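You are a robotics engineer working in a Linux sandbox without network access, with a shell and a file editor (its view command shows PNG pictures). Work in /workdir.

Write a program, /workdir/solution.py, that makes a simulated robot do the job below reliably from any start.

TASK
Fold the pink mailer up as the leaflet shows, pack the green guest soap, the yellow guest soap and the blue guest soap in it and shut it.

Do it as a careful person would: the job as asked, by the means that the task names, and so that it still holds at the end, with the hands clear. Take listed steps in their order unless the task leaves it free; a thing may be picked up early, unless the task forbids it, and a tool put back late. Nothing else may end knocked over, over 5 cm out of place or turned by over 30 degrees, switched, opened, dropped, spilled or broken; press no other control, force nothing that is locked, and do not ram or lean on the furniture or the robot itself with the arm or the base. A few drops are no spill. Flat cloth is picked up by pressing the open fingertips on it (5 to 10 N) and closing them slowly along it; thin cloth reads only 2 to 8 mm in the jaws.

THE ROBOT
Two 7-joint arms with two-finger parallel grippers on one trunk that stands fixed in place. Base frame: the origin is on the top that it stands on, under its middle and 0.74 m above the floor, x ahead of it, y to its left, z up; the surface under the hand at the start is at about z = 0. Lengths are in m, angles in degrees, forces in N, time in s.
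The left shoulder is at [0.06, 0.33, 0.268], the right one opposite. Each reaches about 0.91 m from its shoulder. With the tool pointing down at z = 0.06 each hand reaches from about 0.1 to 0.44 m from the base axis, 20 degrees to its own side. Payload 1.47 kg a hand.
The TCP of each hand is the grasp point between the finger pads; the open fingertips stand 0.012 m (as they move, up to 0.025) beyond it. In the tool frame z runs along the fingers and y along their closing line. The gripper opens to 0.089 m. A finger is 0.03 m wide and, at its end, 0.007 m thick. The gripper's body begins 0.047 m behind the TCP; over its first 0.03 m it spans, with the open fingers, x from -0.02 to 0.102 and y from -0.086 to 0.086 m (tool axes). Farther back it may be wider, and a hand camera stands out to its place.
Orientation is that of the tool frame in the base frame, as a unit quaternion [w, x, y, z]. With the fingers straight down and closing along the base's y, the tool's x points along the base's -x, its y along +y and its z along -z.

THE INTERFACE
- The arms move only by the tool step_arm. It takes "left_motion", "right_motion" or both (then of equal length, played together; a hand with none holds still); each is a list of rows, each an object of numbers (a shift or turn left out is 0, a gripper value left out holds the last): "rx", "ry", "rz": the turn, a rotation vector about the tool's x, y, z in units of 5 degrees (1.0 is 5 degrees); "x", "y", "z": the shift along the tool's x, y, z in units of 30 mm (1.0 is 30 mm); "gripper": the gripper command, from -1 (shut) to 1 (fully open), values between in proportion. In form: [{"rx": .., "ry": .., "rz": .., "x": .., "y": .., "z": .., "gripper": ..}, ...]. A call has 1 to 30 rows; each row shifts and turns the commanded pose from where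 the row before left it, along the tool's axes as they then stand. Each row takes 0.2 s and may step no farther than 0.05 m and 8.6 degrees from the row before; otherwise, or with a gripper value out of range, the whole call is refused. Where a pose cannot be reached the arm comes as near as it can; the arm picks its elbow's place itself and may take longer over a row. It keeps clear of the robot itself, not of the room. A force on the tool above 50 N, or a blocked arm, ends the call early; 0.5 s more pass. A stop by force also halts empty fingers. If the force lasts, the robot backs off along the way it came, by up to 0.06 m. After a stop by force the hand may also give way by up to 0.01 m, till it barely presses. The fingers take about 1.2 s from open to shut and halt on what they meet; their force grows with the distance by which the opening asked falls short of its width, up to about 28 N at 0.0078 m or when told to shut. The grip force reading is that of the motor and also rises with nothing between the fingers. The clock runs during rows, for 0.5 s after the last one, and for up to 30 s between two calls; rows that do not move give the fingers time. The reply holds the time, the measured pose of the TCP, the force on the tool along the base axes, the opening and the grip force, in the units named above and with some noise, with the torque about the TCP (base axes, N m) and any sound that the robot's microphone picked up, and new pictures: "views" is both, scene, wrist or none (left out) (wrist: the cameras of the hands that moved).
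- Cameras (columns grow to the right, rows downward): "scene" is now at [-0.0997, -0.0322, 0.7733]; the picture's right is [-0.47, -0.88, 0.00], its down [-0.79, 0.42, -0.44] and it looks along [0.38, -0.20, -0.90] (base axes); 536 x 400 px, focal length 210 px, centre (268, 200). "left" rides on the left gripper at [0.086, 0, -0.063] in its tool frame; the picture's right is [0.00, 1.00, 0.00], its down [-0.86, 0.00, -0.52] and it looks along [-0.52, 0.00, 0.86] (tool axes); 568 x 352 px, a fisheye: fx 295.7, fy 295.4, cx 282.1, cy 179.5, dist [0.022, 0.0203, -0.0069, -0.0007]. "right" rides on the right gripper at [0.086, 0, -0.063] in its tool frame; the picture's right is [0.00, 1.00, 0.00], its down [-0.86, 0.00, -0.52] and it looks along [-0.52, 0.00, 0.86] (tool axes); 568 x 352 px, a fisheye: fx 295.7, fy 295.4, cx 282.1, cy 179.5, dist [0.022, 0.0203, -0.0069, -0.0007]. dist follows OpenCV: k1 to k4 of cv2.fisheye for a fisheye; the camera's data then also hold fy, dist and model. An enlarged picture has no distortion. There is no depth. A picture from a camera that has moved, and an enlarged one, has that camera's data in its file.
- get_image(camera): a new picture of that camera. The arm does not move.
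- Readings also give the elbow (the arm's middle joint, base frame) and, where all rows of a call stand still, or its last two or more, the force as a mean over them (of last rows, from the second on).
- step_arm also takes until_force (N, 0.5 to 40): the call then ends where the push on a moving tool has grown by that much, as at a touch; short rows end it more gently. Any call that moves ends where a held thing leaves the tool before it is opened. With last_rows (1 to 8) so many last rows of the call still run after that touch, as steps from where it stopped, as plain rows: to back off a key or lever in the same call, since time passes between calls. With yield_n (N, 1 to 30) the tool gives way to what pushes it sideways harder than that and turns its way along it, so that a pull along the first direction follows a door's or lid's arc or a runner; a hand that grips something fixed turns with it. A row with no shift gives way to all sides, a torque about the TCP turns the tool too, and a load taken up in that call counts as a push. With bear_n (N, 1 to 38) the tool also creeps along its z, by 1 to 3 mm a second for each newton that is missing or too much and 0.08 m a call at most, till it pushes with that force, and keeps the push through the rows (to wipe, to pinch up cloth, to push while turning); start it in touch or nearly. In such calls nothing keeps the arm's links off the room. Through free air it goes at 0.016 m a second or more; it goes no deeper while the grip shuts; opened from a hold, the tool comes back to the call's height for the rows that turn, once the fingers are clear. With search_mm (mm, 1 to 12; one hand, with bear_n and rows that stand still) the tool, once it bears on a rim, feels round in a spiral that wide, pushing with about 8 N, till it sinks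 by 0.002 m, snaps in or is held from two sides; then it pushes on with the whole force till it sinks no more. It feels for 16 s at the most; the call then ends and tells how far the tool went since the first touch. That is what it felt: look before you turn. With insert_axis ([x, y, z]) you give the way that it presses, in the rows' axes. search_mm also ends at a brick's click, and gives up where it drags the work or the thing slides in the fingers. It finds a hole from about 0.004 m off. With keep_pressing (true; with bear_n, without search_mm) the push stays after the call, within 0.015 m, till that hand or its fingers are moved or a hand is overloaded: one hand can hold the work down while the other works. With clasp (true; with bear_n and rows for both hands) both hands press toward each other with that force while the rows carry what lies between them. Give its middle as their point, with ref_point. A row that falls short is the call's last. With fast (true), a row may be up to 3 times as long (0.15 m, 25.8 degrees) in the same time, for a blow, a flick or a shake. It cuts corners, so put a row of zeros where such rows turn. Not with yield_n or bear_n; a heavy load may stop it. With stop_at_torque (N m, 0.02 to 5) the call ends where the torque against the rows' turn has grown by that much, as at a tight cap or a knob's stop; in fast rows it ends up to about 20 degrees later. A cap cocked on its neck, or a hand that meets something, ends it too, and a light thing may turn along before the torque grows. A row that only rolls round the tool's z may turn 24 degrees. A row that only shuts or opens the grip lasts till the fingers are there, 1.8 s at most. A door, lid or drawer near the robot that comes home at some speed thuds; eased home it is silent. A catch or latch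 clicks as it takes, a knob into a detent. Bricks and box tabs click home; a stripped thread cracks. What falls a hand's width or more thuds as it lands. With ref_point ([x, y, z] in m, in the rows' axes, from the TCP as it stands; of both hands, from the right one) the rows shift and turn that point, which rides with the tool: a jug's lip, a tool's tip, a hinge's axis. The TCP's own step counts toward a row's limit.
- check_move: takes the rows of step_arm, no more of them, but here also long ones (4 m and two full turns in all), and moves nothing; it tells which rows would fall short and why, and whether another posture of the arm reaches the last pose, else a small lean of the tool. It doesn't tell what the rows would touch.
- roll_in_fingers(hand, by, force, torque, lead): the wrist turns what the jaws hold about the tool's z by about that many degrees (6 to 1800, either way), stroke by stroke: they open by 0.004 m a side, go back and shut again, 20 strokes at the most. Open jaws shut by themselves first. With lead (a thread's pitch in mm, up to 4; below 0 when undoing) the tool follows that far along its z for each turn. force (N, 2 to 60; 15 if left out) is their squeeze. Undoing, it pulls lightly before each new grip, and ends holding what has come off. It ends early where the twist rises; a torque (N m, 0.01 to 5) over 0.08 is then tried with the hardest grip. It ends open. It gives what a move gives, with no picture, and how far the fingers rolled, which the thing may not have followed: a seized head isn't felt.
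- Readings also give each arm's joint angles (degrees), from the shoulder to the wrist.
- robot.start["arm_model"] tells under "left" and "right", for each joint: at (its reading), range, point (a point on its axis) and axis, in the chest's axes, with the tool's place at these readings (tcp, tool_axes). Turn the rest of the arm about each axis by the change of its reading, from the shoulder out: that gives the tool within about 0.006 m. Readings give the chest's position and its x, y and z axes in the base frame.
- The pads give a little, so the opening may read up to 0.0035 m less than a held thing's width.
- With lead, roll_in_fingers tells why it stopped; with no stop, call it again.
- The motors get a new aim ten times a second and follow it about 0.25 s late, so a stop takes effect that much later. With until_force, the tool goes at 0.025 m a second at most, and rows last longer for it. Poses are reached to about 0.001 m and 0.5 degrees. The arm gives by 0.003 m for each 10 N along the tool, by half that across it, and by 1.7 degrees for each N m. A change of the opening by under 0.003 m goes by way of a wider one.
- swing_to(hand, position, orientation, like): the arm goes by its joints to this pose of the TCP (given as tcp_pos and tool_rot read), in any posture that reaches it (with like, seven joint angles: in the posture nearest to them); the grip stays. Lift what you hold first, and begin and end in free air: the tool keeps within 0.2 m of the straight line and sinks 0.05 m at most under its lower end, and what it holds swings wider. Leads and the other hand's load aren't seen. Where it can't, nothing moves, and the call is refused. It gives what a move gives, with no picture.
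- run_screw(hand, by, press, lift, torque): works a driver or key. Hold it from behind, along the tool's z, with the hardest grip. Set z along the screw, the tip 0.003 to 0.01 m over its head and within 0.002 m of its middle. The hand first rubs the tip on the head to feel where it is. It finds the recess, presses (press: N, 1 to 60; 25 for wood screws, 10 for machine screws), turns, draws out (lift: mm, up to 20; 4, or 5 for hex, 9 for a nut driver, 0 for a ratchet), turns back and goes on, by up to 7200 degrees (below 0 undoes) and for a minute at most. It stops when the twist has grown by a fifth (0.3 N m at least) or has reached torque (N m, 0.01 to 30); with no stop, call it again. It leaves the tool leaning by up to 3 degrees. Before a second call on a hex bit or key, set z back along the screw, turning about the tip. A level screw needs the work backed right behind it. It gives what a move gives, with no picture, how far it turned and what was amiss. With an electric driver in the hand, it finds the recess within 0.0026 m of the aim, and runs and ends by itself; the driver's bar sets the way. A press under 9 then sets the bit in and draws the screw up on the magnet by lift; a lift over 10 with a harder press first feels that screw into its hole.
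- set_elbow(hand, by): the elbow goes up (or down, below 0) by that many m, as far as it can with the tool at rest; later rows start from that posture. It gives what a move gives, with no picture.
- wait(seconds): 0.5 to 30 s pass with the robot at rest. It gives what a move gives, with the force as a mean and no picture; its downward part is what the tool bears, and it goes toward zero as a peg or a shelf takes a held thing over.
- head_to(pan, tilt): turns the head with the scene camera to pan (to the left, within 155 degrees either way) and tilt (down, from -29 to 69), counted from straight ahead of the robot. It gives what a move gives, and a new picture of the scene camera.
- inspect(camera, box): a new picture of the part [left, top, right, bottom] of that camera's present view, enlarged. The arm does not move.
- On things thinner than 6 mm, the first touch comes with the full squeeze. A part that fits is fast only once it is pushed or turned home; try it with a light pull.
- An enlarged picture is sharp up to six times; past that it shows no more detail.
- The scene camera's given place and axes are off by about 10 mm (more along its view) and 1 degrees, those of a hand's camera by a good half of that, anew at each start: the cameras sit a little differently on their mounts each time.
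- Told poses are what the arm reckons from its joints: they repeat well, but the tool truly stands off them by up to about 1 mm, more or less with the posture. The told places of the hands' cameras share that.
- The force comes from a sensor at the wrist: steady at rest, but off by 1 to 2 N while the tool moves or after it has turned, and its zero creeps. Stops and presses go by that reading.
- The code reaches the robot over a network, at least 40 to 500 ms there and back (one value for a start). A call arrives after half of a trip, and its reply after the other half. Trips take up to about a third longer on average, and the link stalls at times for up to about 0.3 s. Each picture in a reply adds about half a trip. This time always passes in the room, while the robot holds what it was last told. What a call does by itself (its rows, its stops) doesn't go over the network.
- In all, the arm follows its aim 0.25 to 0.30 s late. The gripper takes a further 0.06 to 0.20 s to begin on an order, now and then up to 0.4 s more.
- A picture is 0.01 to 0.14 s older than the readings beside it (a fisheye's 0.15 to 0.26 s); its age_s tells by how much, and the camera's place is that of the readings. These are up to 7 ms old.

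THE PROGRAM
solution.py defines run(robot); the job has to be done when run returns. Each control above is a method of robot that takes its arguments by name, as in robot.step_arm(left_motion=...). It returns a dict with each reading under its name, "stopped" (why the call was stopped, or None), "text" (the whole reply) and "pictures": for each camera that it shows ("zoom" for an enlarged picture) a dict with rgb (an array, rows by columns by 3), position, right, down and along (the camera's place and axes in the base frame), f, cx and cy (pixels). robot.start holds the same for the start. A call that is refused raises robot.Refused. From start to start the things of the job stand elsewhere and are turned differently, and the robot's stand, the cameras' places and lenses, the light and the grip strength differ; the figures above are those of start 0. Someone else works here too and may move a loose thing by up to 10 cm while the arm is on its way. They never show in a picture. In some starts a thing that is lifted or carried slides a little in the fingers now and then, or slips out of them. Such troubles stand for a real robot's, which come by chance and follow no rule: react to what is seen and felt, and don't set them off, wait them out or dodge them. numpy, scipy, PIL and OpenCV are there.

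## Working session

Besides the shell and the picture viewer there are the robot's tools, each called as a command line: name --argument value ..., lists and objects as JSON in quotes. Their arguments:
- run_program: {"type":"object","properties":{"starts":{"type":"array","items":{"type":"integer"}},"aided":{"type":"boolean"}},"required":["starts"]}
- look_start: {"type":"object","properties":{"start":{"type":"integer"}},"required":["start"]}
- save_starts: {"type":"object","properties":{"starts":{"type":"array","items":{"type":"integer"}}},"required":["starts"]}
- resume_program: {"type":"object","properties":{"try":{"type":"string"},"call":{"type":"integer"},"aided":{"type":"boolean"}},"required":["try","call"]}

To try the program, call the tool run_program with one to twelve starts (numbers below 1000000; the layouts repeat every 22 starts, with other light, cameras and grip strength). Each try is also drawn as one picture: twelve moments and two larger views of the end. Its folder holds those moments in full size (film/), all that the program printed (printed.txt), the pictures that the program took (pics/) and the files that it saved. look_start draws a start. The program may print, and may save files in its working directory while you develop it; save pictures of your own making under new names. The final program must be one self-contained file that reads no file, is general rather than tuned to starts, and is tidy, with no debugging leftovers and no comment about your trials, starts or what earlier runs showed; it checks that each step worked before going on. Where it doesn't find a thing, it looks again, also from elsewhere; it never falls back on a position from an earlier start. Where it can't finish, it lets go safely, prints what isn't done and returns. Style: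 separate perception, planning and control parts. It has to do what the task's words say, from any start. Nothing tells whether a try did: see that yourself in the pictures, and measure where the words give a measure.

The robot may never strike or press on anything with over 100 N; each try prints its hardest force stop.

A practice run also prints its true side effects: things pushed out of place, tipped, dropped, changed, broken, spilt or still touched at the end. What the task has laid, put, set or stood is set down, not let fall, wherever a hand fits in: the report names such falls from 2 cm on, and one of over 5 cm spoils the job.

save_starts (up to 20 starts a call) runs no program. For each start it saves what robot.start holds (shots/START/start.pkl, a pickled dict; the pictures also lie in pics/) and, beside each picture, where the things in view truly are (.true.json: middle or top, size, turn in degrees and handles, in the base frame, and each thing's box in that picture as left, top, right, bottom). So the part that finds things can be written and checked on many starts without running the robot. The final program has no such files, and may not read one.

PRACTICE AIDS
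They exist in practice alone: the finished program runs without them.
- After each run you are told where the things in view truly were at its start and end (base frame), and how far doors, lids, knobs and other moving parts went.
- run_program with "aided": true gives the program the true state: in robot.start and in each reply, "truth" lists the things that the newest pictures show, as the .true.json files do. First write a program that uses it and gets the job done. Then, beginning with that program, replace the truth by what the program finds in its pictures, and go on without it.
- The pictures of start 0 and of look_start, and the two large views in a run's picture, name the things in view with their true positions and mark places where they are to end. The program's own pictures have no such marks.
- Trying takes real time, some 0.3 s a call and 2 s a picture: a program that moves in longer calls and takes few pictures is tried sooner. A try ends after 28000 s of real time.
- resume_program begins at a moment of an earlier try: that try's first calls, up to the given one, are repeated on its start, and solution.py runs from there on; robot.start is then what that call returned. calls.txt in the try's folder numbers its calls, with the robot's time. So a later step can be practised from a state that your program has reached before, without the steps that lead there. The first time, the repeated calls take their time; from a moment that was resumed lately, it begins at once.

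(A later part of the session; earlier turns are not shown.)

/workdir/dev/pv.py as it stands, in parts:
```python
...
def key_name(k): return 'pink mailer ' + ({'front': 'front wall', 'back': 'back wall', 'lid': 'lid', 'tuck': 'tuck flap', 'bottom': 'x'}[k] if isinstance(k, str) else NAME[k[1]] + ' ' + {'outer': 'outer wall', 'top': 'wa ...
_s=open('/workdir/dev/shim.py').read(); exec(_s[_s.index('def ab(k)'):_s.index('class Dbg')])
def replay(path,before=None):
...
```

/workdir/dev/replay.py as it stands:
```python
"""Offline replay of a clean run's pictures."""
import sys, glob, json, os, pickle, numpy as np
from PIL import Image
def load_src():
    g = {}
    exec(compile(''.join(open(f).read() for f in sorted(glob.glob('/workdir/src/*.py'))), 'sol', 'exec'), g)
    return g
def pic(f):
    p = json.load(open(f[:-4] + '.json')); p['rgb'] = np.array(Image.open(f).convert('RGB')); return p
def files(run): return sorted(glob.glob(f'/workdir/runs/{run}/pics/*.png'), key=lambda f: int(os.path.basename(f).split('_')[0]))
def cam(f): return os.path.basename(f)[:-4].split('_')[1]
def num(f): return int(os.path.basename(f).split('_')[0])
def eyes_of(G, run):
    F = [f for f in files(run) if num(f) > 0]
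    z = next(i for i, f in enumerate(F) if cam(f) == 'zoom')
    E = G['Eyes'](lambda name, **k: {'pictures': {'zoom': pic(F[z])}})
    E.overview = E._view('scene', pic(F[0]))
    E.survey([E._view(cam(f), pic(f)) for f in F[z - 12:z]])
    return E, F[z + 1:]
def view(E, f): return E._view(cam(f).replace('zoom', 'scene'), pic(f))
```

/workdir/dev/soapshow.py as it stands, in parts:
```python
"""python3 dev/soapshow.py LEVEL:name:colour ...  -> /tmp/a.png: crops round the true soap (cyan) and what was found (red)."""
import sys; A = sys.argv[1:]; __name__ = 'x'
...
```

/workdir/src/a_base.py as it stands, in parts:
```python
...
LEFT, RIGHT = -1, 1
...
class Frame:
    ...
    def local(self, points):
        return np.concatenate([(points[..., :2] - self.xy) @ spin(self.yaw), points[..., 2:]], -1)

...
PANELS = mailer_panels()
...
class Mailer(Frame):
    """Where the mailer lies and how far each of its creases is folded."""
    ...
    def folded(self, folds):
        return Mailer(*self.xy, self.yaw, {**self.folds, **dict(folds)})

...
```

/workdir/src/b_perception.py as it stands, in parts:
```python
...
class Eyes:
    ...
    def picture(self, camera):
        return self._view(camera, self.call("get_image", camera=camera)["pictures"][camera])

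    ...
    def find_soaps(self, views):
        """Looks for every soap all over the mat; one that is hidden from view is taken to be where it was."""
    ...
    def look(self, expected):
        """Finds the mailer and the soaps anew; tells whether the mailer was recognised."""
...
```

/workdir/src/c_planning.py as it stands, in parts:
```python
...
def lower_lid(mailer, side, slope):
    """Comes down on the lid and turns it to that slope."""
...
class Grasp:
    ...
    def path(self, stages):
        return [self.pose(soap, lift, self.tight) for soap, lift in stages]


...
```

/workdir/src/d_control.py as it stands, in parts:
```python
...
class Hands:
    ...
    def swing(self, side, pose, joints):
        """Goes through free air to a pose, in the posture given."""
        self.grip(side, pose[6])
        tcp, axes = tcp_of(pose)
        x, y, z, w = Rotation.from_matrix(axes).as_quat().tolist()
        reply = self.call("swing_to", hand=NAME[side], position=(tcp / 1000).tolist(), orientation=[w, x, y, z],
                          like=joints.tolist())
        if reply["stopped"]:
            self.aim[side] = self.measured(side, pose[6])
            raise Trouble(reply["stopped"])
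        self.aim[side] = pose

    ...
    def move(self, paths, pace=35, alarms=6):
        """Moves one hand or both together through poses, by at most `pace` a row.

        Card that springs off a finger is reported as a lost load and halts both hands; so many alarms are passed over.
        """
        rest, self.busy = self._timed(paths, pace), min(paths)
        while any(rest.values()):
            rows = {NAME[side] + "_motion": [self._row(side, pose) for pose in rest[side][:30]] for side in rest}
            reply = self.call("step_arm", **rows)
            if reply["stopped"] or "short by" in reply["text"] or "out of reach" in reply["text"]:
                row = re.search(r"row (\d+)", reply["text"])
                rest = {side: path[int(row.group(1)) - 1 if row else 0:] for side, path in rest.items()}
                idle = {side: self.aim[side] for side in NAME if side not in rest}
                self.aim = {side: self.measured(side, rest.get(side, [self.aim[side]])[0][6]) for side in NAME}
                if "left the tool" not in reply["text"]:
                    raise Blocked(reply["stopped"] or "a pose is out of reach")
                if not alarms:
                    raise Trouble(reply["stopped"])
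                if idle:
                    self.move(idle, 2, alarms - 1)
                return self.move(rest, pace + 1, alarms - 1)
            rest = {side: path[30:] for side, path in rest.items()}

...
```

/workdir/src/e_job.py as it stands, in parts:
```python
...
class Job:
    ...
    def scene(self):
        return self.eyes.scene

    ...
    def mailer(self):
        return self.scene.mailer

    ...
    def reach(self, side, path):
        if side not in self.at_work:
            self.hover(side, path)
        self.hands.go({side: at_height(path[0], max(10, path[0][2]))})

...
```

View /tmp/m.png

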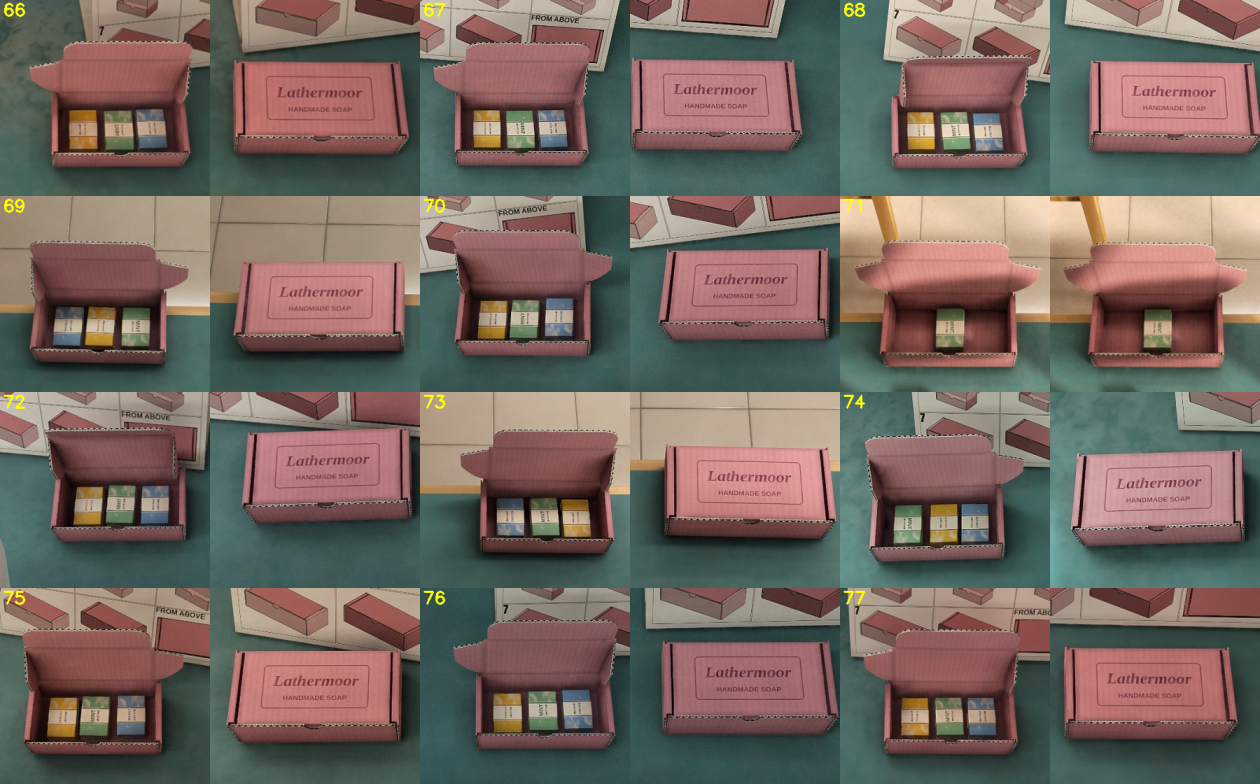

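```bash
cd /workdir && cat > dev/nearlooks.py <<'EOF'
"""python3 dev/nearlooks.py RUN:FROM:TO ... -> /tmp/a.png: the single wrist pictures (near looks) between two call numbers."""
import sys; sys.path.insert(0, '/workdir/dev')
from replay import *; import cv2
tiles = []
for a in sys.argv[1:]:
    run, lo, hi = a.split(':'); F = [f for f in files(run) if num(f) > 0]; calls = [l.split() for l in open(f'/workdir/runs/{run}/calls.txt') if l[0].isdigit()]
    idx = [i for i, c in enumerate(calls) if c[3] in ('get_image', 'inspect', 'head_to')]
    for f, k in zip(F, idx):
        if int(lo) <= int(calls[k][0]) <= int(hi) and calls[k - 1][3] == 'step_arm' and calls[k + 1][3] == 'step_arm' and pic(f)['position'][2] < .215:
            im = cv2.resize(pic(f)['rgb'], (284, 176), interpolation=cv2.INTER_AREA); cv2.putText(im, f'{run[9:]} #{calls[k][0]} {cam(f)}', (2, 12), 0, .45, (255, 0, 255)); tiles.append(im)
            print(run, calls[k][0], ' '.join('%s%.1f' % (c[3][0] + c[3][1] * (c[3][1] == 'w'), float(c[1]) - float(p[1])) for p, c in zip(calls[k:k + 12], calls[k + 1:k + 13])))
while len(tiles) % 5: tiles.append(tiles[0] * 0)
cv2.imwrite('/tmp/a.png', np.vstack([np.hstack(tiles[i:i + 5]) for i in range(0, len(tiles), 5)])[..., ::-1])
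EOF
python3 dev/nearlooks.py 115_start71:0:40 115_start71:640:725 115_start77:0:80 115_start68:0:60; sed -n '/def grip/,/^$/p;/def gap/,/^$/p;/def _row/,/^$/p;/def call/,/^$/p' src/d_control.py
```

```text
115_start71 35 s2.6 s1.7 w1.9 s7.0 s1.8 s1.6 s2.8 s1.7 w1.9 s1.6 s3.2 s2.4
115_start71 709 s2.6 s1.7 w2.0 s7.0 s6.9 s7.0 s3.6 s1.2 s2.5 s2.9 s1.7 w2.0
115_start77 33 s1.9 s1.3 w1.6 s6.6 s1.6 s0.8 s1.2 s2.4 s1.3 w1.6 s1.2 s2.7
115_start77 58 s2.2 s1.3 w1.6 s1.3 w1.6 s3.0 s3.7 s1.4 sw2.0 g0.1 g0.1 g0.2
115_start77 76 s2.0 s1.3 w1.6 s6.6 s5.4 s1.2 s2.4 s1.3 w1.6 s1.2 s2.8 s2.0
115_start68 34 s2.0 s1.4 w1.6 s6.6 s1.3 s1.2 s2.4 s1.4 w1.5 s1.3 s2.8 s2.0
115_start68 57 s1.9 s1.4 w1.6 s1.4 w1.6 s3.0 s3.3 s1.4 sw3.8 g0.1 g0.1 g0.2
    def call(self, name, **arguments):
        try:
            reply = getattr(self.robot, name)(**arguments)
        except self.robot.Refused as refusal:
            raise Trouble(str(refusal)) from None
        if "left_tcp_pos" in reply:
            self.last = reply
        self.heard += reply["text"]
        return reply

    def gap(self, side):
        return self.last[NAME[side] + "_grip_width"] * 1000

    def grip(self, side, gap):
        if gap != self.aim[side][6]:
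            self.move({side: with_gap(self.aim[side], gap)})

    def _row(self, side, pose):
        (start, before), (end, after) = tcp_of(self.aim[side]), tcp_of(pose)
        rotation = np.degrees(Rotation.from_matrix(before.T @ after).as_rotvec())
        values = np.append(before.T @ (end - start) / 30, rotation / 5).round(7)
        row = dict(zip(("x", "y", "z", "rx", "ry", "rz"), values.tolist()))
        if pose[6] != self.aim[side][6]:
            row["gripper"] = float(np.clip(2 * pose[6] / WIDE - 1, -1, 1))
        self.aim[side] = pose
        return row
```

View /tmp/a.png

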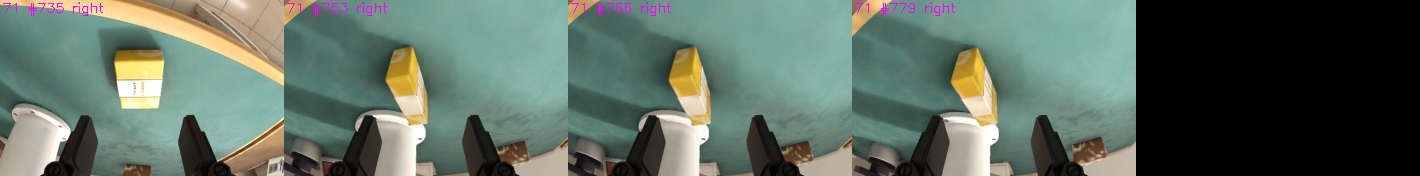

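```bash
cd /workdir && python3 dev/nearlooks.py 115_start71:725:790; cat > /tmp/mv.py <<'EOF'
import sys; sys.path.insert(0, '/workdir/dev')
from replay import *
G = load_src()
for run in sys.argv[1:]:
    E, _ = eyes_of(G, run); F = [f for f in files(run) if num(f) > 0]; calls = [l.split() for l in open(f'/workdir/runs/{run}/calls.txt') if l[0].isdigit()]
    idx = [i for i, c in enumerate(calls) if c[3] in ('get_image', 'inspect', 'head_to')]
    for i, (f, k) in enumerate(zip(F, idx)):
        if [c[3][0] for c in calls[k - 1:k + 6]] == list('sgsswsw'):
            Z = [j for j in range(len(F)) if cam(F[j]) == 'zoom']; S = []
            for j in (max(j for j in Z if j < i), min(j for j in Z if j > i)):
                E.find_soaps([view(E, F[j + d]) for d in (-3, -2, 0)]); S.append(dict(E.scene.soaps))
            c = min(S[0], key=lambda c: np.linalg.norm(S[0][c].xy - 1000 * np.array(pic(f)['position'][:2]))); c = max([c for c in S[0] if c in S[1]], key=lambda c: np.linalg.norm(S[0][c].xy - S[1][c].xy)); a, b = S[0][c], S[1][c]
            print(run, calls[k][0], c, 'moved (along, across)', a.local(b.xy).round(), 'turned', round(G['wrap'](2 * (b.yaw - a.yaw)) / 2), 'descent %.1f s' % (float(calls[k + 1][1]) - float(calls[k][1])), flush=True)
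EOF
export OMP_NUM_THREADS=1; R=($(grep -l "did not close" runs/10[67]*/printed.txt runs/11[45]*/printed.txt | cut -d/ -f2)); python3 /tmp/mv.py ${R[@]:0:6} & python3 /tmp/mv.py ${R[@]:6}; wait
```

```text
115_start71 735 s2.7 s1.7 w2.0 s1.7 w2.0 s3.4 s3.7 s1.7 sw2.5 g0.4 g0.7 g0.7
115_start71 753 s3.4 s3.5 s1.8 sw2.3 g0.5 g0.6 g0.7 i1.0 s5.1 sw2.3 s3.0 s2.2
115_start71 766 s3.3 s3.6 s1.7 sw2.3 g0.4 g0.7 g0.7 i1.0 s5.3 sw2.2 s3.0 s2.4
115_start71 779 s3.3 s3.8 s1.7 sw2.3 g0.4 g0.7 g0.6 i1.1 s5.9 sw2.3 s3.0 s2.2
106_start44 600 yellow moved (along, across) [-63. -24.] turned 2 descent 2.2 s
114_start56 628 green moved (along, across) [-0.  0.] turned 0 descent 2.2 s
106_start46 35 green moved (along, across) [-23. -24.] turned -11 descent 2.2 s
115_start68 57 yellow moved (along, across) [  4. -77.] turned 2 descent 1.9 s
106_start52 35 green moved (along, across) [ 65. -21.] turned 2 descent 2.2 s
115_start71 735 yellow moved (along, across) [-40.  76.] turned -32 descent 2.7 s
106_start55 36 green moved (along, across) [-32. -14.] turned -2 descent 2.0 s
115_start74 622 green moved (along, across) [ -4. -74.] turned 1 descent 2.4 s
107_start65 57 blue moved (along, across) [85. 31.] turned -3 descent 2.1 s
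115_start77 58 yellow moved (along, across) [ -6. -89.] turned 4 descent 2.2 s
114_start1000 539 blue moved (along, across) [73.  1.] turned -3 descent 2.2 s
```

View /tmp/a.png

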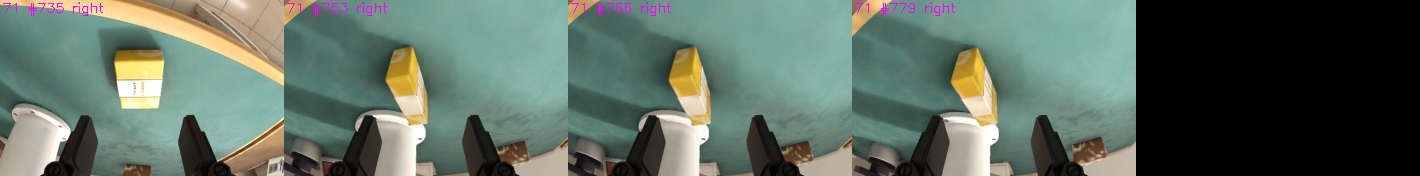

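```bash
cd /workdir
cat > /tmp/pl.py <<'EOF'
import sys; sys.path.insert(0, '/workdir/dev')
from replay import *
G = load_src(); globals().update({k: v for k, v in G.items() if k not in ('pic', 'view', 'files', '__name__')})
for run in sys.argv[1:]:
    E, F = eyes_of(G, run); Z = [i for i, f in enumerate(F) if cam(f) == 'zoom']; n = open(f'/workdir/runs/{run}/printed.txt').read().count('press lid')
    lead = LEFT if E.scene.table.high[1] > -E.scene.table.low[1] else RIGHT
    folds = {**dict.fromkeys(list(PANELS)[1:], 90), 'back': 91, 'lid': 33, 'tuck': 50}; E.scene.mailer = Mailer(275, -130 * lead, -90, folds); exp = {"back": 91, "lid": 87, "tuck": 91}; E.find_soaps = lambda v: None
    for i in Z[-2 - n:][:3]:
        P = {cam(f): pic(f) for f in F[i - 3:i + 1]}; E.call = lambda name, **k: {'pictures': P}; E.look(E.scene.mailer.folded(exp)); M = E.scene.mailer; exp = {"lid": 180 - M.folds["back"], "tuck": 90}
        print(run, M.xy.round(1), {k: round(float(M.folds[k]), 1) for k in ('front', 'back', 'lid', 'tuck')}, [M.local(p[:3])[1:].round(1).tolist() for p in lower_lid(M, lead, 182)])
EOF
export OMP_NUM_THREADS=1; python3 /tmp/pl.py 115_start68 115_start66 > /tmp/o1 & python3 /tmp/pl.py 115_start72 115_start70 > /tmp/o2; wait; cat /tmp/o1 /tmp/o2; for r in 68 66; do tail -48 runs/115_start$r/calls.txt | awk '{printf "%s:%s%.1f ", $1, substr($4,1,2), $2-p; p=$2}'; echo; done; sed -n '/def _timed/,/^$/p;/def go/,/^$/p' src/d_control.py
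```

```text
115_start68 [ 282.2 -142.1] {'front': 92.3, 'back': 91.8, 'lid': 88.6, 'tuck': 84.2} [[-23.2, 65.5], [-23.1, 55.5], [-23.1, 52.9]]
115_start68 [ 284.  -144.7] {'front': 93.4, 'back': 91.4, 'lid': 90.0, 'tuck': 83.6} [[-23.0, 63.9], [-22.8, 53.9], [-22.8, 52.9]]
115_start68 [ 286.2 -147.5] {'front': 94.0, 'back': 90.6, 'lid': 90.5, 'tuck': 82.6} [[-22.2, 64.3], [-22.1, 54.3], [-22.0, 52.9]]
115_start66 [ 283.6 -143.2] {'front': 92.7, 'back': 92.0, 'lid': 89.2, 'tuck': 84.3} [[-23.6, 64.1], [-23.4, 54.1], [-23.4, 52.9]]
115_start66 [ 286.3 -147.2] {'front': 93.1, 'back': 92.0, 'lid': 89.6, 'tuck': 84.3} [[-23.6, 63.5], [-23.3, 53.5], [-23.3, 52.9]]
115_start72 [282.3 145.2] {'front': 92.4, 'back': 91.9, 'lid': 88.7, 'tuck': 83.9} [[-23.4, 64.9], [-23.3, 54.9], [-23.3, 52.9]]
115_start72 [284.1 148.5] {'front': 93.3, 'back': 91.0, 'lid': 90.1, 'tuck': 82.7} [[-22.6, 64.4], [-22.4, 54.4], [-22.4, 52.9]]
115_start72 [285.5 151. ] {'front': 93.7, 'back': 91.0, 'lid': 90.4, 'tuck': 82.7} [[-22.7, 63.8], [-22.4, 53.8], [-22.4, 52.9]]
115_start70 [283.1 143.4] {'front': 92.3, 'back': 91.5, 'lid': 88.5, 'tuck': 83.8} [[-22.9, 65.9], [-22.9, 55.9], [-22.9, 52.9]]
115_start70 [286.  147.9] {'front': 92.5, 'back': 91.5, 'lid': 88.7, 'tuck': 91.1} [[-22.9, 65.7], [-22.9, 55.7], [-22.9, 52.9]]
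870:st1994.5 871:sw3.6 872:sw3.0 873:ge0.1 874:ge0.1 875:ge0.2 876:in0.5 877:sw6.2 878:st3.0 879:st1.7 880:st0.8 881:ge0.1 882:st1.5 883:st5.5 884:sw3.0 885:st1.8 886:st2.0 887:st2.9 888:st2.4 889:st2.9 890:st3.6 891:sw3.5 892:sw3.0 893:ge0.1 894:ge0.1 895:ge0.1 896:in0.6 897:sw5.4 898:st3.0 899:st1.7 900:st0.8 901:ge0.1 902:st1.5 903:st5.4 904:sw3.0 905:st1.8 906:st1.9 907:st5.0 908:st2.8 909:st3.0 910:st2.8 911:st3.7 912:sw3.6 913:sw2.7 914:ge0.1 915:ge0.1 916:ge0.2 917:in0.5 
842:sw1921.8 843:ge0.2 844:ge0.2 845:ge0.3 846:in0.6 847:sw5.6 848:st2.9 849:st1.6 850:ge0.2 851:st1.6 852:st5.5 853:st1.4 854:sw4.0 855:st1.9 856:st1.2 857:st7.3 858:st5.7 859:st2.8 860:st2.9 861:st2.9 862:st3.5 863:sw3.5 864:st1.4 865:sw4.0 866:ge0.2 867:ge0.3 868:ge0.3 869:in0.6 870:sw5.8 871:st3.1 872:st1.6 873:ge0.2 874:st1.6 875:st5.5 876:sw3.1 877:st2.3 878:st1.9 879:st5.0 880:st2.9 881:st3.1 882:st2.8 883:st3.9 884:sw3.5 885:sw2.9 886:ge0.1 887:ge0.3 888:ge0.3 889:in0.6 
    def _timed(self, paths, pace):
        """The poses row by row. The arms lag and would cut a sharp corner, so they rest there."""
        paths = {side: np.vstack([self.aim[side], path]) for side, path in paths.items()}
        rows, speed = {side: [] for side in paths}, None
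        for leg in range(1, max(map(len, paths.values()))):
            ends = {side: path[np.minimum([leg - 1, leg], len(path) - 1)] for side, path in paths.items()}
            steps = max(steps_needed(a, b, pace) for a, b in ends.values())
            before, speed = speed, np.array([b[:3] - a[:3] for a, b in ends.values()]) / steps
            corner = leg > 1 and np.linalg.norm(speed - before) > 12
            for side, (a, b) in ends.items():
                rows[side] += [a] * (2 if corner else 0) + between(a, b, steps)
        return rows

    def go(self, goals):
        self.move(goals)
        self.settle(*goals)
```

```bash
cd /workdir && cat src/*.py | diff - solution.py && diff -r src keep/src_114 && wc -l src/*.py && cat src/e_job.py
```

```text
   322 src/a_base.py
   504 src/b_perception.py
   648 src/c_planning.py
   170 src/d_control.py
   488 src/e_job.py
  2132 total


# ======================================================================================================
# The job: the steps in their order, each one checked by a look
# ======================================================================================================

class Unfinished(Exception):
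    """A step failed every time it was tried."""


def succeeds(action, *arguments):
    try:
        action(*arguments)
    except Trouble as trouble:
        print(f"{action.__name__.replace('_', ' ')}: {trouble}")
        return False
    return True


class Job:
    def __init__(self, robot):
        self.hands = Hands(robot)
        self.eyes = Eyes(self.hands.call)
        self.planner = Planner(robot.start)
        self.expected, self.at_work = None, []
        self.latched, self.filled, self.pressed = set(), [], False

    @property
    def scene(self):
        return self.eyes.scene

    @property
    def mailer(self):
        return self.scene.mailer

    @property
    def folds(self):
        return self.scene.mailer.folds

    def run(self):
        self.step("finding the mailer", lambda: self.scene, self.survey)
        lead = self.planner.lead
        self.fold_long_walls(lead)
        for side in (-lead, lead):
            self.fold_side(side)
        self.pack()
        self.shut(lead)

    # ------------------------------------------------------------------ the order of work

    def fold_long_walls(self, side):
        self.step("raising the lid", lambda: lid_slope(self.folds) > 33, self.raise_lid, -side, at="flat")
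        self.step("standing the lid", lambda: lid_slope(self.folds) > 68, self.stand_lid, side, at="lid")
        self.step("lifting the front wall", lambda: self.folds["front"] > 16, self.lift_front, side, at="front", tries=6)
        self.step("folding the front wall", lambda: self.folds["front"] > 82, self.fold_front, side, at="front")
        self.step("folding the back wall", lambda: self.folds["back"] > 82, self.fold_back, side, at=-side)

    def fold_side(self, side):
        name = NAME[side]
        self.step(f"folding the {name} ears", lambda: min(self.folds["front ear", side], self.folds["back ear", side]) > 65,
                  self.fold_ears, side, at=side)
        self.step(f"lifting the {name} side", lambda: side_chord(self.folds, side) > 36, self.lift_side, side,
                  at=side, first=self.set_lid_upright, tries=5)
        self.step(f"locking the {name} side", lambda: side in self.latched, self.lock_side, side,
                  at=side, first=self.set_lid_upright)

    def pack(self):
        planner = self.planner
        for _ in range(5 * len(SOAPS)):
            fallen = self.loose_soaps(self.mailer.contains)
            sides = [side for side in NAME if self.loose_soaps(lambda soap: planner.nearer_side(soap) == side)]
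            if fallen:
                self.attempt(self.pack_one, fallen)
            elif sides:
                side = min(sides, key=lambda side: self.mailer.off(planner.stations[side]))
                self.prepare(side)
                self.attempt(self.pack_one, self.loose_soaps(lambda soap: planner.nearer_side(soap) == side))
            elif self.unpacked():
                self.attempt(self.seek_soaps)
        if self.unpacked():
            raise Unfinished("packing the soaps: " + ", ".join(self.unpacked()))

    def shut(self, side):
        for wing in (side, -side):
            self.step(f"folding the {NAME[wing]} wing", lambda: self.folds["wing", wing] > 86, self.fold_wing, wing, at=wing)
        self.step("bending the tuck", lambda: self.folds["tuck"] > 17, self.bend_tuck, side, at="shut")
        self.step("folding the tuck", lambda: self.folds["tuck"] > 40, self.fold_tuck, side)
        self.step("folding the lid", lambda: lid_slope(self.folds) > 115, self.fold_lid, side)
        self.step("tucking in", lambda: lid_slope(self.folds) > 155, self.tuck_in, side)
        self.step("shutting the lid", lambda: self.pressed and lid_slope(self.folds) > 177, self.press_lid, side)

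    def step(self, name, done, action, *arguments, at=None, first=None, tries=4):
        """Repeats an action, with the mailer at its station, until a look shows that it has worked."""
        for _ in range(tries):
            if not done() and at:
                self.prepare(at)
            if not done() and first:
                first(*arguments)
            if not done():
                self.attempt(action, *arguments)
        if not done():
            raise Unfinished(name)

    def prepare(self, name):
        """Clears the soaps out of the way and brings the mailer to a station."""
        station = self.planner.stations[name]
        for _ in range(24 if name == "flat" else 7):
            stray = [colour for colour, soap in self.scene.soaps.items()
                     if len(self.latched) < 2 and self.planner.in_the_way(soap)]
            if stray:
                self.attempt(self.park_one, stray)
            elif self.mailer.off(station) < (7 if name == "flat" else 14):
                return
            else:
                self.attempt(self.carry if lid_slope(self.folds) > 62 else self.clasp, station)
        raise Unfinished("bringing the mailer to where it can be folded")

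    def attempt(self, action, *arguments):
        """Carries an action out as far as it goes, clears the view and looks at what came of it."""
        self.expected = None
        succeeds(action, *arguments)
        for outlook in (LOOKOUT, *OUTLOOKS[::-1]):
            if succeeds(self.withdraw, outlook) and (not self.scene or self.eyes.look(self.expected or self.mailer)):
                return
        raise Unfinished("finding the mailer again")

    def expect(self, folds=(), place=None):
        """Tells the next look what the action under way should come to."""
        self.expected = self.mailer.moved(place or self.mailer).folded(folds)

    # ------------------------------------------------------------------ getting about

    def hover(self, side, path):
        """Brings a hand to above the start of a path, in a posture that suits all of it."""
        leeway, joints = self.planner.rehearse(side, path)
        if leeway < -10:
            raise Trouble("the arm has no room for that")
        gate, *way_in = self.planner.way_in(side, path[0])
        self.hands.swing(side, gate, joints)
        self.at_work.append(side)
        self.hands.move({side: way_in})

    def reach(self, side, path):
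        if side not in self.at_work:
            self.hover(side, path)
        self.hands.go({side: at_height(path[0], max(10, path[0][2]))})

    def land(self, side, path):
        """Comes down on the mailer at the start of a path, after a last glance from just above it."""
        self.reach(side, [shifted(path[0], z=45)] + path)
        self.eyes.confirm(NAME[-side])
        self.hands.move({side: path[0]}, 12)
        self.hands.settle(side)

    def withdraw(self, outlook):
        """Lifts the hands off, takes them out in the reverse order of their coming, and swings them to an outlook."""
        hands = self.hands
        hands.rise(hands.busy)
        while self.at_work:
            hands.rise(self.at_work[-1])
            side = self.at_work.pop()
            hands.move({side: self.planner.way_in(side, hands.aim[side])[::-1]})
        for side in NAME:
            self.swing_to(side, outlook)

    def swing_to(self, side, outlook):
        pose = AHEAD.pose(side, *outlook)
        if not np.array_equal(pose, self.hands.aim[side]):
            self.hands.swing(side, pose, self.planner.best_posture(side, [pose])[1])

    def survey(self):
        self.eyes.turn_head()
        for side in NAME:
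            self.hands.rise(side, LOOKOUT[2])
        views = []
        for outlook in OUTLOOKS:
            self.withdraw(outlook)
            views += self.eyes.all_views()
        self.eyes.survey(views)
        self.planner.lay_out(self.scene)

    # ------------------------------------------------------------------ moving the mailer

    def clasp(self, station):
        """Takes the blank between one finger of each hand and slides it toward a station.

        Fingertips have to bear on the table to meet the thin edge. One that would dig in waits for the card to come
        to it, and on a way where one would, both lift the blank a little.
        """
        hands, (stages, fingers) = self.hands, self.planner.next_slide(station)
        starts, ends = ({side: finger(stages[k], 6) for side, finger in fingers.items()} for k in (0, -1))
        for side in sorted(NAME, key=lambda side: starts[side][0] + side * starts[side][1]):
            self.hover(side, finger_path(fingers[side], stages))
        hands.go({side: [drawn_back(pose, 150), drawn_back(pose, 50)] for side, pose in starts.items()})
        self.eyes.confirm(NAME[LEFT])
        hands.go({side: shifted(pose, z=10) for side, pose in starts.items()})
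        heights = {side: pose[2] for side, pose in starts.items()}
        if max(heights.values()) < 9:
            heights = {side: max(z, heights[side] - 0.6) for side, z in hands.touch(starts).items()}

        def follow(mailers, clear, lift, pace, aside=0):
            hands.move({side: [at_height(finger(mailer, clear + side * aside), heights[side] + lift) for mailer in mailers]
                        for side, finger in fingers.items()}, pace)

        risk, waiting = max((dig_risk(side, [starts[side], finger(stages[0], 0)]), side) for side, finger in fingers.items())
        digs = any(dig_risk(side, [finger(stage, 0) for stage in stages]) > 0 for side, finger in fingers.items())
        lift = 2.5 if digs else -1.2
        self.expect(place=stages[-1])
        follow(stages[:1], 6, -1.2, 3)
        follow(stages[:1], -1.7, -1.2, 3, 7.7 * waiting * (risk > 0))
        follow(stages[:1], -1.7, lift, 1, 7.7 * waiting * (risk > 0))
        follow(stages[1:], -1.7, lift, 8)
        follow(stages[-1:], 6, 3, 3)
        hands.move({side: drawn_back(pose, 150) for side, pose in ends.items()})

    def carry(self, station):
        """Slides the mailer by a finished side wall, or by the standing tuck while there is none."""
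        hands, stages = self.hands, slide(self.mailer, self.mailer, station)

        def grips(side, mailers, gap, above=0):
            return [side_grip(mailer, side, 99.7, 30 + above, gap) if self.latched
                    else tuck_grip(mailer, side, 0, gap, above) for mailer in mailers]

        side = max(self.latched or NAME, key=lambda side: self.planner.rehearse(side, grips(side, stages, 36))[0])
        self.land(side, grips(side, stages[:1], 36, 30) + grips(side, stages, 36))
        hands.move({side: grips(side, stages[:1], 36)}, 12)
        hands.pinch(side, 14)
        self.expect(place=station)
        hands.move({side: grips(side, stages, 0, 1.5) + grips(side, stages[-1:], 0)}, 6)
        hands.grip(side, 30)
        hands.move({side: grips(side, stages[-1:], 30, 45)})

    # ------------------------------------------------------------------ folding

    def hold_down(self, side, path, hold, force, brace=(0, 0)):
        """The other hand presses the card to the table; this one goes to the start of its path."""
        self.land(-side, [hold])
        self.hands.press(-side, force, brace)
        self.reach(side, path)

    def hold_for_side(self, side, path):
        """Holds the box by its far side wall once that stands, and by its bottom until then."""
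        if -side in self.latched:
            self.land(-side, [side_grip(self.mailer, -side, 99.7, 18, 30)])
            self.hands.pinch(-side, 14)
            self.reach(side, path)
        else:
            self.hold_down(side, path, side_grip(self.mailer, -side, 76, 12, WIDE), 20)

    def raise_lid(self, side):
        mailer = self.mailer
        path = [lid_finger(mailer, side, 0, 202.5, 0)] + raise_lid(mailer, side)
        self.hold_down(side, path, mailer.pose(-side, 75, -35, 12, 20, gap=WIDE), 19)
        self.expect({"back": 36, "lid": 8})
        if lid_chord(self.folds) < 4:
            self.hands.bear(side, mailer.way(0, -1), 5.5)
            self.hands.move({side: loosen_lid(mailer, side, self.hands.aim[side])})
        self.hands.move({side: path[1:]})

    def push_lid(self, side, path, seconds):
        self.hold_down(side, path, self.mailer.pose(-side, 200, 10, 12, TO_FRONT), 25)
        self.hands.move({side: path}, 10)
        self.hands.wait(seconds)
        self.hands.move({side: [pose for pose in path[::-1] if self.mailer.local(pose[:3])[1] < 130]})

    def stand_lid(self, side):
        self.expect({"back": 69, "lid": 9})
        self.push_lid(side, stand_lid(self.mailer, side, 134), 3)

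    def fold_back(self, side):
        self.expect({"back": 87, **{("back ear", end): -12 for end in NAME}})
        self.push_lid(side, overfold_back(self.mailer, side), 30)

    def lift_front(self, side):
        edge = front_edge(self.mailer, side)
        path = [edge.pose(0, -5)] + edge.pry(4, 3.5, 55)
        self.hover(side, path)                  # the holding arm will bar the way there
        self.hold_down(side, path, self.mailer.pose(-side, -74, 12, 12, 20), 32)
        self.expect({"front": 24})
        push = self.hands.bear(side, -edge.out[:2], 9)
        self.hands.move({side: edge.pry(push, 3.5, 55) + edge.follow((45, 35, 25), (0, -3, -8))})

    def fold_front(self, side):
        mailer = self.mailer
        path = fold_front(mailer, side, 149)
        self.hold_down(side, path, mailer.pose(-side, 45, 16, 12, TO_FRONT, back=-6, gap=WIDE), 30, mailer.way(0, -5))
        self.expect({"front": 87, **{("front ear", end): -12 for end in NAME}})
        self.hands.move({side: path})
        self.hands.wait(30)
        self.hands.move({side: leave_front(mailer, side, 149)})

    def fold_ears(self, side):
        strokes = fold_back_ear(self.mailer, side), fold_front_ear(self.mailer, side)
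        self.hold_for_side(side, [pose for stroke in strokes for path in stroke for pose in path])
        self.expect({("back ear", side): 95, ("front ear", side): 95})
        for way_in, way_out in strokes:
            self.hands.move({side: way_in})
            self.hands.wait(5)
            self.hands.move({side: way_out})

    def lift_side(self, side):
        edge, rest = side_edge(self.mailer, side), side_chord(self.folds, side)
        start = [edge.pose(0, -5)] if rest < 7 else edge.follow([rest], -12) + edge.follow(sweep(rest, 60, 4), 2.5)
        upright = edge.follow([*sweep(65, 95, 5), *sweep(85, 45, 10)], 1) + [edge.pose(44, -15, -1, 8, 0)]
        self.hold_for_side(side, start + edge.pry(3, 0, 60) + upright)
        self.expect({("outer", side): 46})
        if rest < 7:
            start = edge.pry(self.hands.bear(side, -edge.out[:2], 6), 0, 60)
        self.hands.move({side: start + upright})

    def set_lid_upright(self, side):
        """The ears lie low only if the back wall stands upright, but the wing of a lid beyond that bars the side flap."""
        slope = UPRIGHT
        for _ in range(2):
            if abs(lid_chord(self.folds) - UPRIGHT) > 1.3:
                self.attempt(self.trim_lid, side, slope)
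                slope += np.clip(0.7 * (UPRIGHT - lid_chord(self.folds)), -5, 8)

    def trim_lid(self, side, slope):
        path = trim_lid(self.mailer, side, slope)
        self.hold_for_side(side, path)
        self.expect({"back": self.folds["back"] + UPRIGHT - lid_chord(self.folds)})
        self.hands.move({side: path})

    def lock_side(self, side):
        """Nudges the front wall upright, rolls the side over the ears and clicks its tab home."""
        mailer, hands, curl = self.mailer, self.hands, side_curl(self.folds, side)
        front = fold_front(mailer, side, 91) + leave_front(mailer, side, 91)
        roll = (roll_curled_side if curl > 80 else roll_side)(mailer, side)
        path = front + [at_height(front[-1], 130), at_height(roll[0], 130)] + roll
        self.hold_for_side(side, path + pinch_side(mailer, side))
        self.expect({("outer", side): 90, ("top", side): 90, ("inner", side): 90,
                     ("front ear", side): 90, ("back ear", side): 90})
        hands.heard = ""
        hands.move({side: path})
        hands.move({side: pinch_side(mailer, side)}, 2.5)
        hands.wait(1)
        if 11 < hands.gap(side) < 26:
            hands.move({side: pinch_side_low(mailer, side)}, 1.5)
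        if not 5 < hands.gap(side) < 14:
            raise Trouble("the side did not roll down")
        hands.move({side: [side_grip(mailer, side, 100, z, 3) for z in (-2, 3.5)]}, 1)
        hands.grip(side, 25)
        hands.move({side: side_grip(mailer, side, 99.7, 70, 25)})
        hands.grip(side, 0)
        hands.move({side: [side_grip(mailer, side, 98, z, 0) for z in (62, 51.5, 62)]}, 1.5)
        if "click" in hands.heard or curl > 165:    # a side that was down already may have clicked before
            self.latched.add(side)

    # ------------------------------------------------------------------ the soaps

    def unpacked(self):
        packed = [colour for colour, soap in self.scene.soaps.items()
                  if any(np.linalg.norm(self.mailer.local(soap.xy) - place) < 13 for place in self.filled)]
        return [colour for colour in SOAPS if colour not in packed]

    def loose_soaps(self, is_meant):
        return [colour for colour, soap in self.scene.soaps.items() if colour in self.unpacked() and is_meant(soap)]

    def park_one(self, colours):
        if not self.move_one(colours, [self.planner.parking]):
            raise Trouble("no soap can be set aside")

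    def pack_one(self, colours):
        """A soap that has fallen into the box is set down anew too, unless the fingers have no room for that."""
        moved = self.move_one(colours, [self.planner.packing, self.planner.parking])
        soaps = map(self.scene.soaps.get, [moved] if moved else colours)
        self.filled += [self.mailer.local(soap.xy) for soap in soaps if self.mailer.contains(soap)]

    def move_one(self, colours, purposes):
        """Moves the first soap for which there is a plan, and tells which that was."""
        for purpose, colour in itertools.product(purposes, colours):
            plan = purpose(colour)
            if plan:
                self.move_soap(colour, *plan)
                return colour
        return None

    def seek_soaps(self):
        for outlook in OUTLOOKS:
            self.withdraw(outlook)
            self.eyes.find_soaps(self.eyes.all_views())

    def move_soap(self, colour, grasp, path, goal):
        try:
            self.carry_soap(grasp, [self.grasp_soap(colour, grasp, path), *path[1:]])
        except Blocked:
            self.planner.failures.append((colour, grasp.kind))
            raise
        self.scene.soaps[colour] = goal

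    def grasp_soap(self, colour, grasp, path):
        hands, side = self.hands, grasp.side
        if side * path[0][1] > 0:
            self.swing_to(-side, STANDBY)
        self.reach(side, [shifted(with_gap(path[0], grasp.open), z=60)] + path)
        soap = grasp.squared(self.eyes.confirm_soap(NAME[side], colour))
        hands.move({side: [grasp.pose(soap, lift, grasp.open) for lift in (30, 0)]}, 12)
        hands.grip(side, grasp.tight)
        hands.wait(1)
        return grasp.pose(soap, 0, grasp.tight)

    def carry_soap(self, grasp, path):
        """Sets the soap down at the end of the path, or back at its start if the way turns out to be barred."""
        hands, side = self.hands, grasp.side
        try:
            hands.set_down(side, path, grasp.span)
        except Trouble:
            if hands.holds(side, grasp.span):
                reached = np.argmin([np.linalg.norm(pose[:3] - hands.aim[side][:3]) for pose in path[1:]])
                hands.set_down(side, path[reached + 1::-1], grasp.span)
            raise
        finally:
            loose = min(WIDE, max(hands.gap(side) + 2, grasp.width) + 5)
            hands.grip(side, loose)
            hands.wait(1)
        hands.move({side: with_gap(path[-2], loose)}, 10)

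    # ------------------------------------------------------------------ shutting

    def fold_wing(self, side):
        way_in, way_out = fold_wing(self.mailer, side)
        self.land(-side, [tuck_grip(self.mailer, -side, 58, 40)])
        self.hands.pinch(-side, 6)
        self.reach(side, way_in + way_out)
        self.expect({("wing", side): 96})
        self.hands.move({side: way_in})
        self.hands.wait(5)
        self.hands.move({side: way_out})

    def hold_by_rim(self, side, path):
        """The other hand leans on the outer edge of its side wall, clear of the closing lid."""
        hold = self.mailer.pose(-side, 104.7, -3, 56, TO_END, 20, at=(-7, 0, 0))
        self.land(-side, [shifted(hold, z=10)])
        self.hands.move({-side: [shifted(hold, z=2), shifted(hold, self.mailer.way(-2 * side, -1.5), -13.5)]}, 1)
        self.reach(side, path)

    def bend_tuck(self, side):
        def grip(tuck, gap=0, above=0):
            return tuck_grip(self.mailer, side, -15, gap, above, 14, tuck=tuck)

        rest = self.folds["tuck"]
        path = [grip(tuck) for tuck in (*sweep(rest, 55, 5), *sweep(50, 30, 5))]
        self.hold_by_rim(side, [grip(rest, 40, 45)] + path)
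        self.hands.move({side: grip(rest, 40)}, 12)
        self.hands.pinch(side, 6)
        self.expect({"tuck": 26})
        self.hands.move({side: path})
        self.hands.grip(side, 30)
        self.hands.move({side: grip(30, 30, 60)})

    def fold_tuck(self, side):
        path = fold_tuck(self.mailer, side)
        self.hold_by_rim(side, path)
        self.expect({"tuck": 50})
        self.hands.move({side: path})

    def fold_lid(self, side):
        path = lower_lid(self.mailer, side, 160)
        self.hold_by_rim(side, path)
        self.expect({"back": 91, "lid": 33})
        self.hands.move({side: path + path[:6:-2]})

    def tuck_in(self, side):
        path = tuck_in(self.mailer, side)
        self.hold_by_rim(side, path)
        self.expect({"back": 91, "lid": 87, "tuck": 91})
        self.hands.move({side: path})

    def press_lid(self, side):
        """Presses the lid home, and sets the front wall upright, which the tuck has pushed out."""
        lid, front = lower_lid(self.mailer, side, 182), fold_front(self.mailer, side, 90, -25)
        path = lid + [at_height(lid[-1], 70), at_height(front[0], 70)] + front + front[:1]
        self.hold_by_rim(side, path)
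        self.expect({"lid": 180 - self.folds["back"], "tuck": 90})
        self.hands.move({side: path})
        self.pressed = True


def run(robot):
    job = Job(robot)
    try:
        job.run()
        print("The mailer is folded, packed and shut.")
    except Unfinished as reason:
        print(f"Not done, nor anything after it: {reason}.")
        for side in (job.hands.busy, -job.hands.busy):
            succeeds(job.hands.rise, side)
```

```bash
cd /workdir && grep -n "^def \|^class \|^    def \|^[A-Z_]* = " src/b_perception.py
```

```text
9:HUES = {"paper": ((0.25, 0.32, 0.43, 0.54, 0.61), (-0.23, -0.16, -0.07, 0.02, 0.09)),
15:def ramp(values, zero, one):
19:def lookup(image, pixels):
24:class View:
27:    def __init__(self, camera, picture):
61:    def correct(self, error):
67:    def projection(self):
70:    def discount(self, earlier, blank):
78:    def pixels(self, points):
89:def outline_marks(outline, spacing=8):
99:MARKS = {name: outline_marks(panel[3]) for name, panel in PANELS.items()}
102:def outlines(frames):
106:def silhouette(view, frames):
115:def overlap(views, mailer):
122:def is_recognised(views, mailer):
129:def climb(score, values, steps, rounds):
142:class Contour:
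145:    def __init__(self, view, mailer, reach):
169:    def _marks(self, frames, faces):
175:    def misses(self, frames):
179:def fit_contours(views, build, values, spreads, reaches):
201:def find_flat_blank(views):
203:    def blank(values):
211:def place_mailer(views, mailer):
218:def search_mailer(views, shapes, spots):
226:def read_folds(views, before, expected):
230:    def score(mailer):
235:    def scan(mailer, names):
243:    def build(values):
255:def calibrate(views, blank):
259:    def errors(values):
262:    def build(values):
274:LEAST_LIKENESS = 0.45
275:SOAP_CORNERS = [(1, 1), (1, -1), (-1, -1), (-1, 1)] * SOAP_SIZE[:2] / 2
276:SOAP_RIM = outline_marks(SOAP_CORNERS)[:, 0]
277:SOAP_TOP = np.array([[(x, y, SOAP_SIZE[2]) for x in xs for y in np.linspace(-20, 20, 7)]
281:def soap_contour(view, soap):
289:def sight_soap(view, colour, spots):
295:    def blurred(image, radius):
298:    def score(values):
320:def best_by_place(sightings):
327:def on_soap(view, image, soap):
331:def match_soaps(sightings):
333:    def worth(choice):
341:class Table:
347:    def __init__(self, views, blank):
361:    def mark_things(self, soaps):
371:    def at(self, layer, points):
375:    def spares_edge(self, path):
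381:    def free_spots(self, spacing):
385:    def free_ahead(self, y, half_width):
391:class Scene:
394:    def __init__(self, table, mailer):
397:    def set_mailer(self, mailer):
403:    def room_around(self, points, berth=0):
413:    def to_soaps(self, points, but=None):
418:class Eyes:
421:    def __init__(self, call):
425:    def _view(self, camera, picture):
433:    def picture(self, camera):
436:    def turn_head(self):
439:    def close_up(self, *mailers):
448:    def all_views(self):
451:    def survey(self, views):
461:    def find_soaps(self, views):
473:    def look(self, expected):
485:    def confirm(self, camera):
492:    def confirm_soap(self, camera, colour):
```

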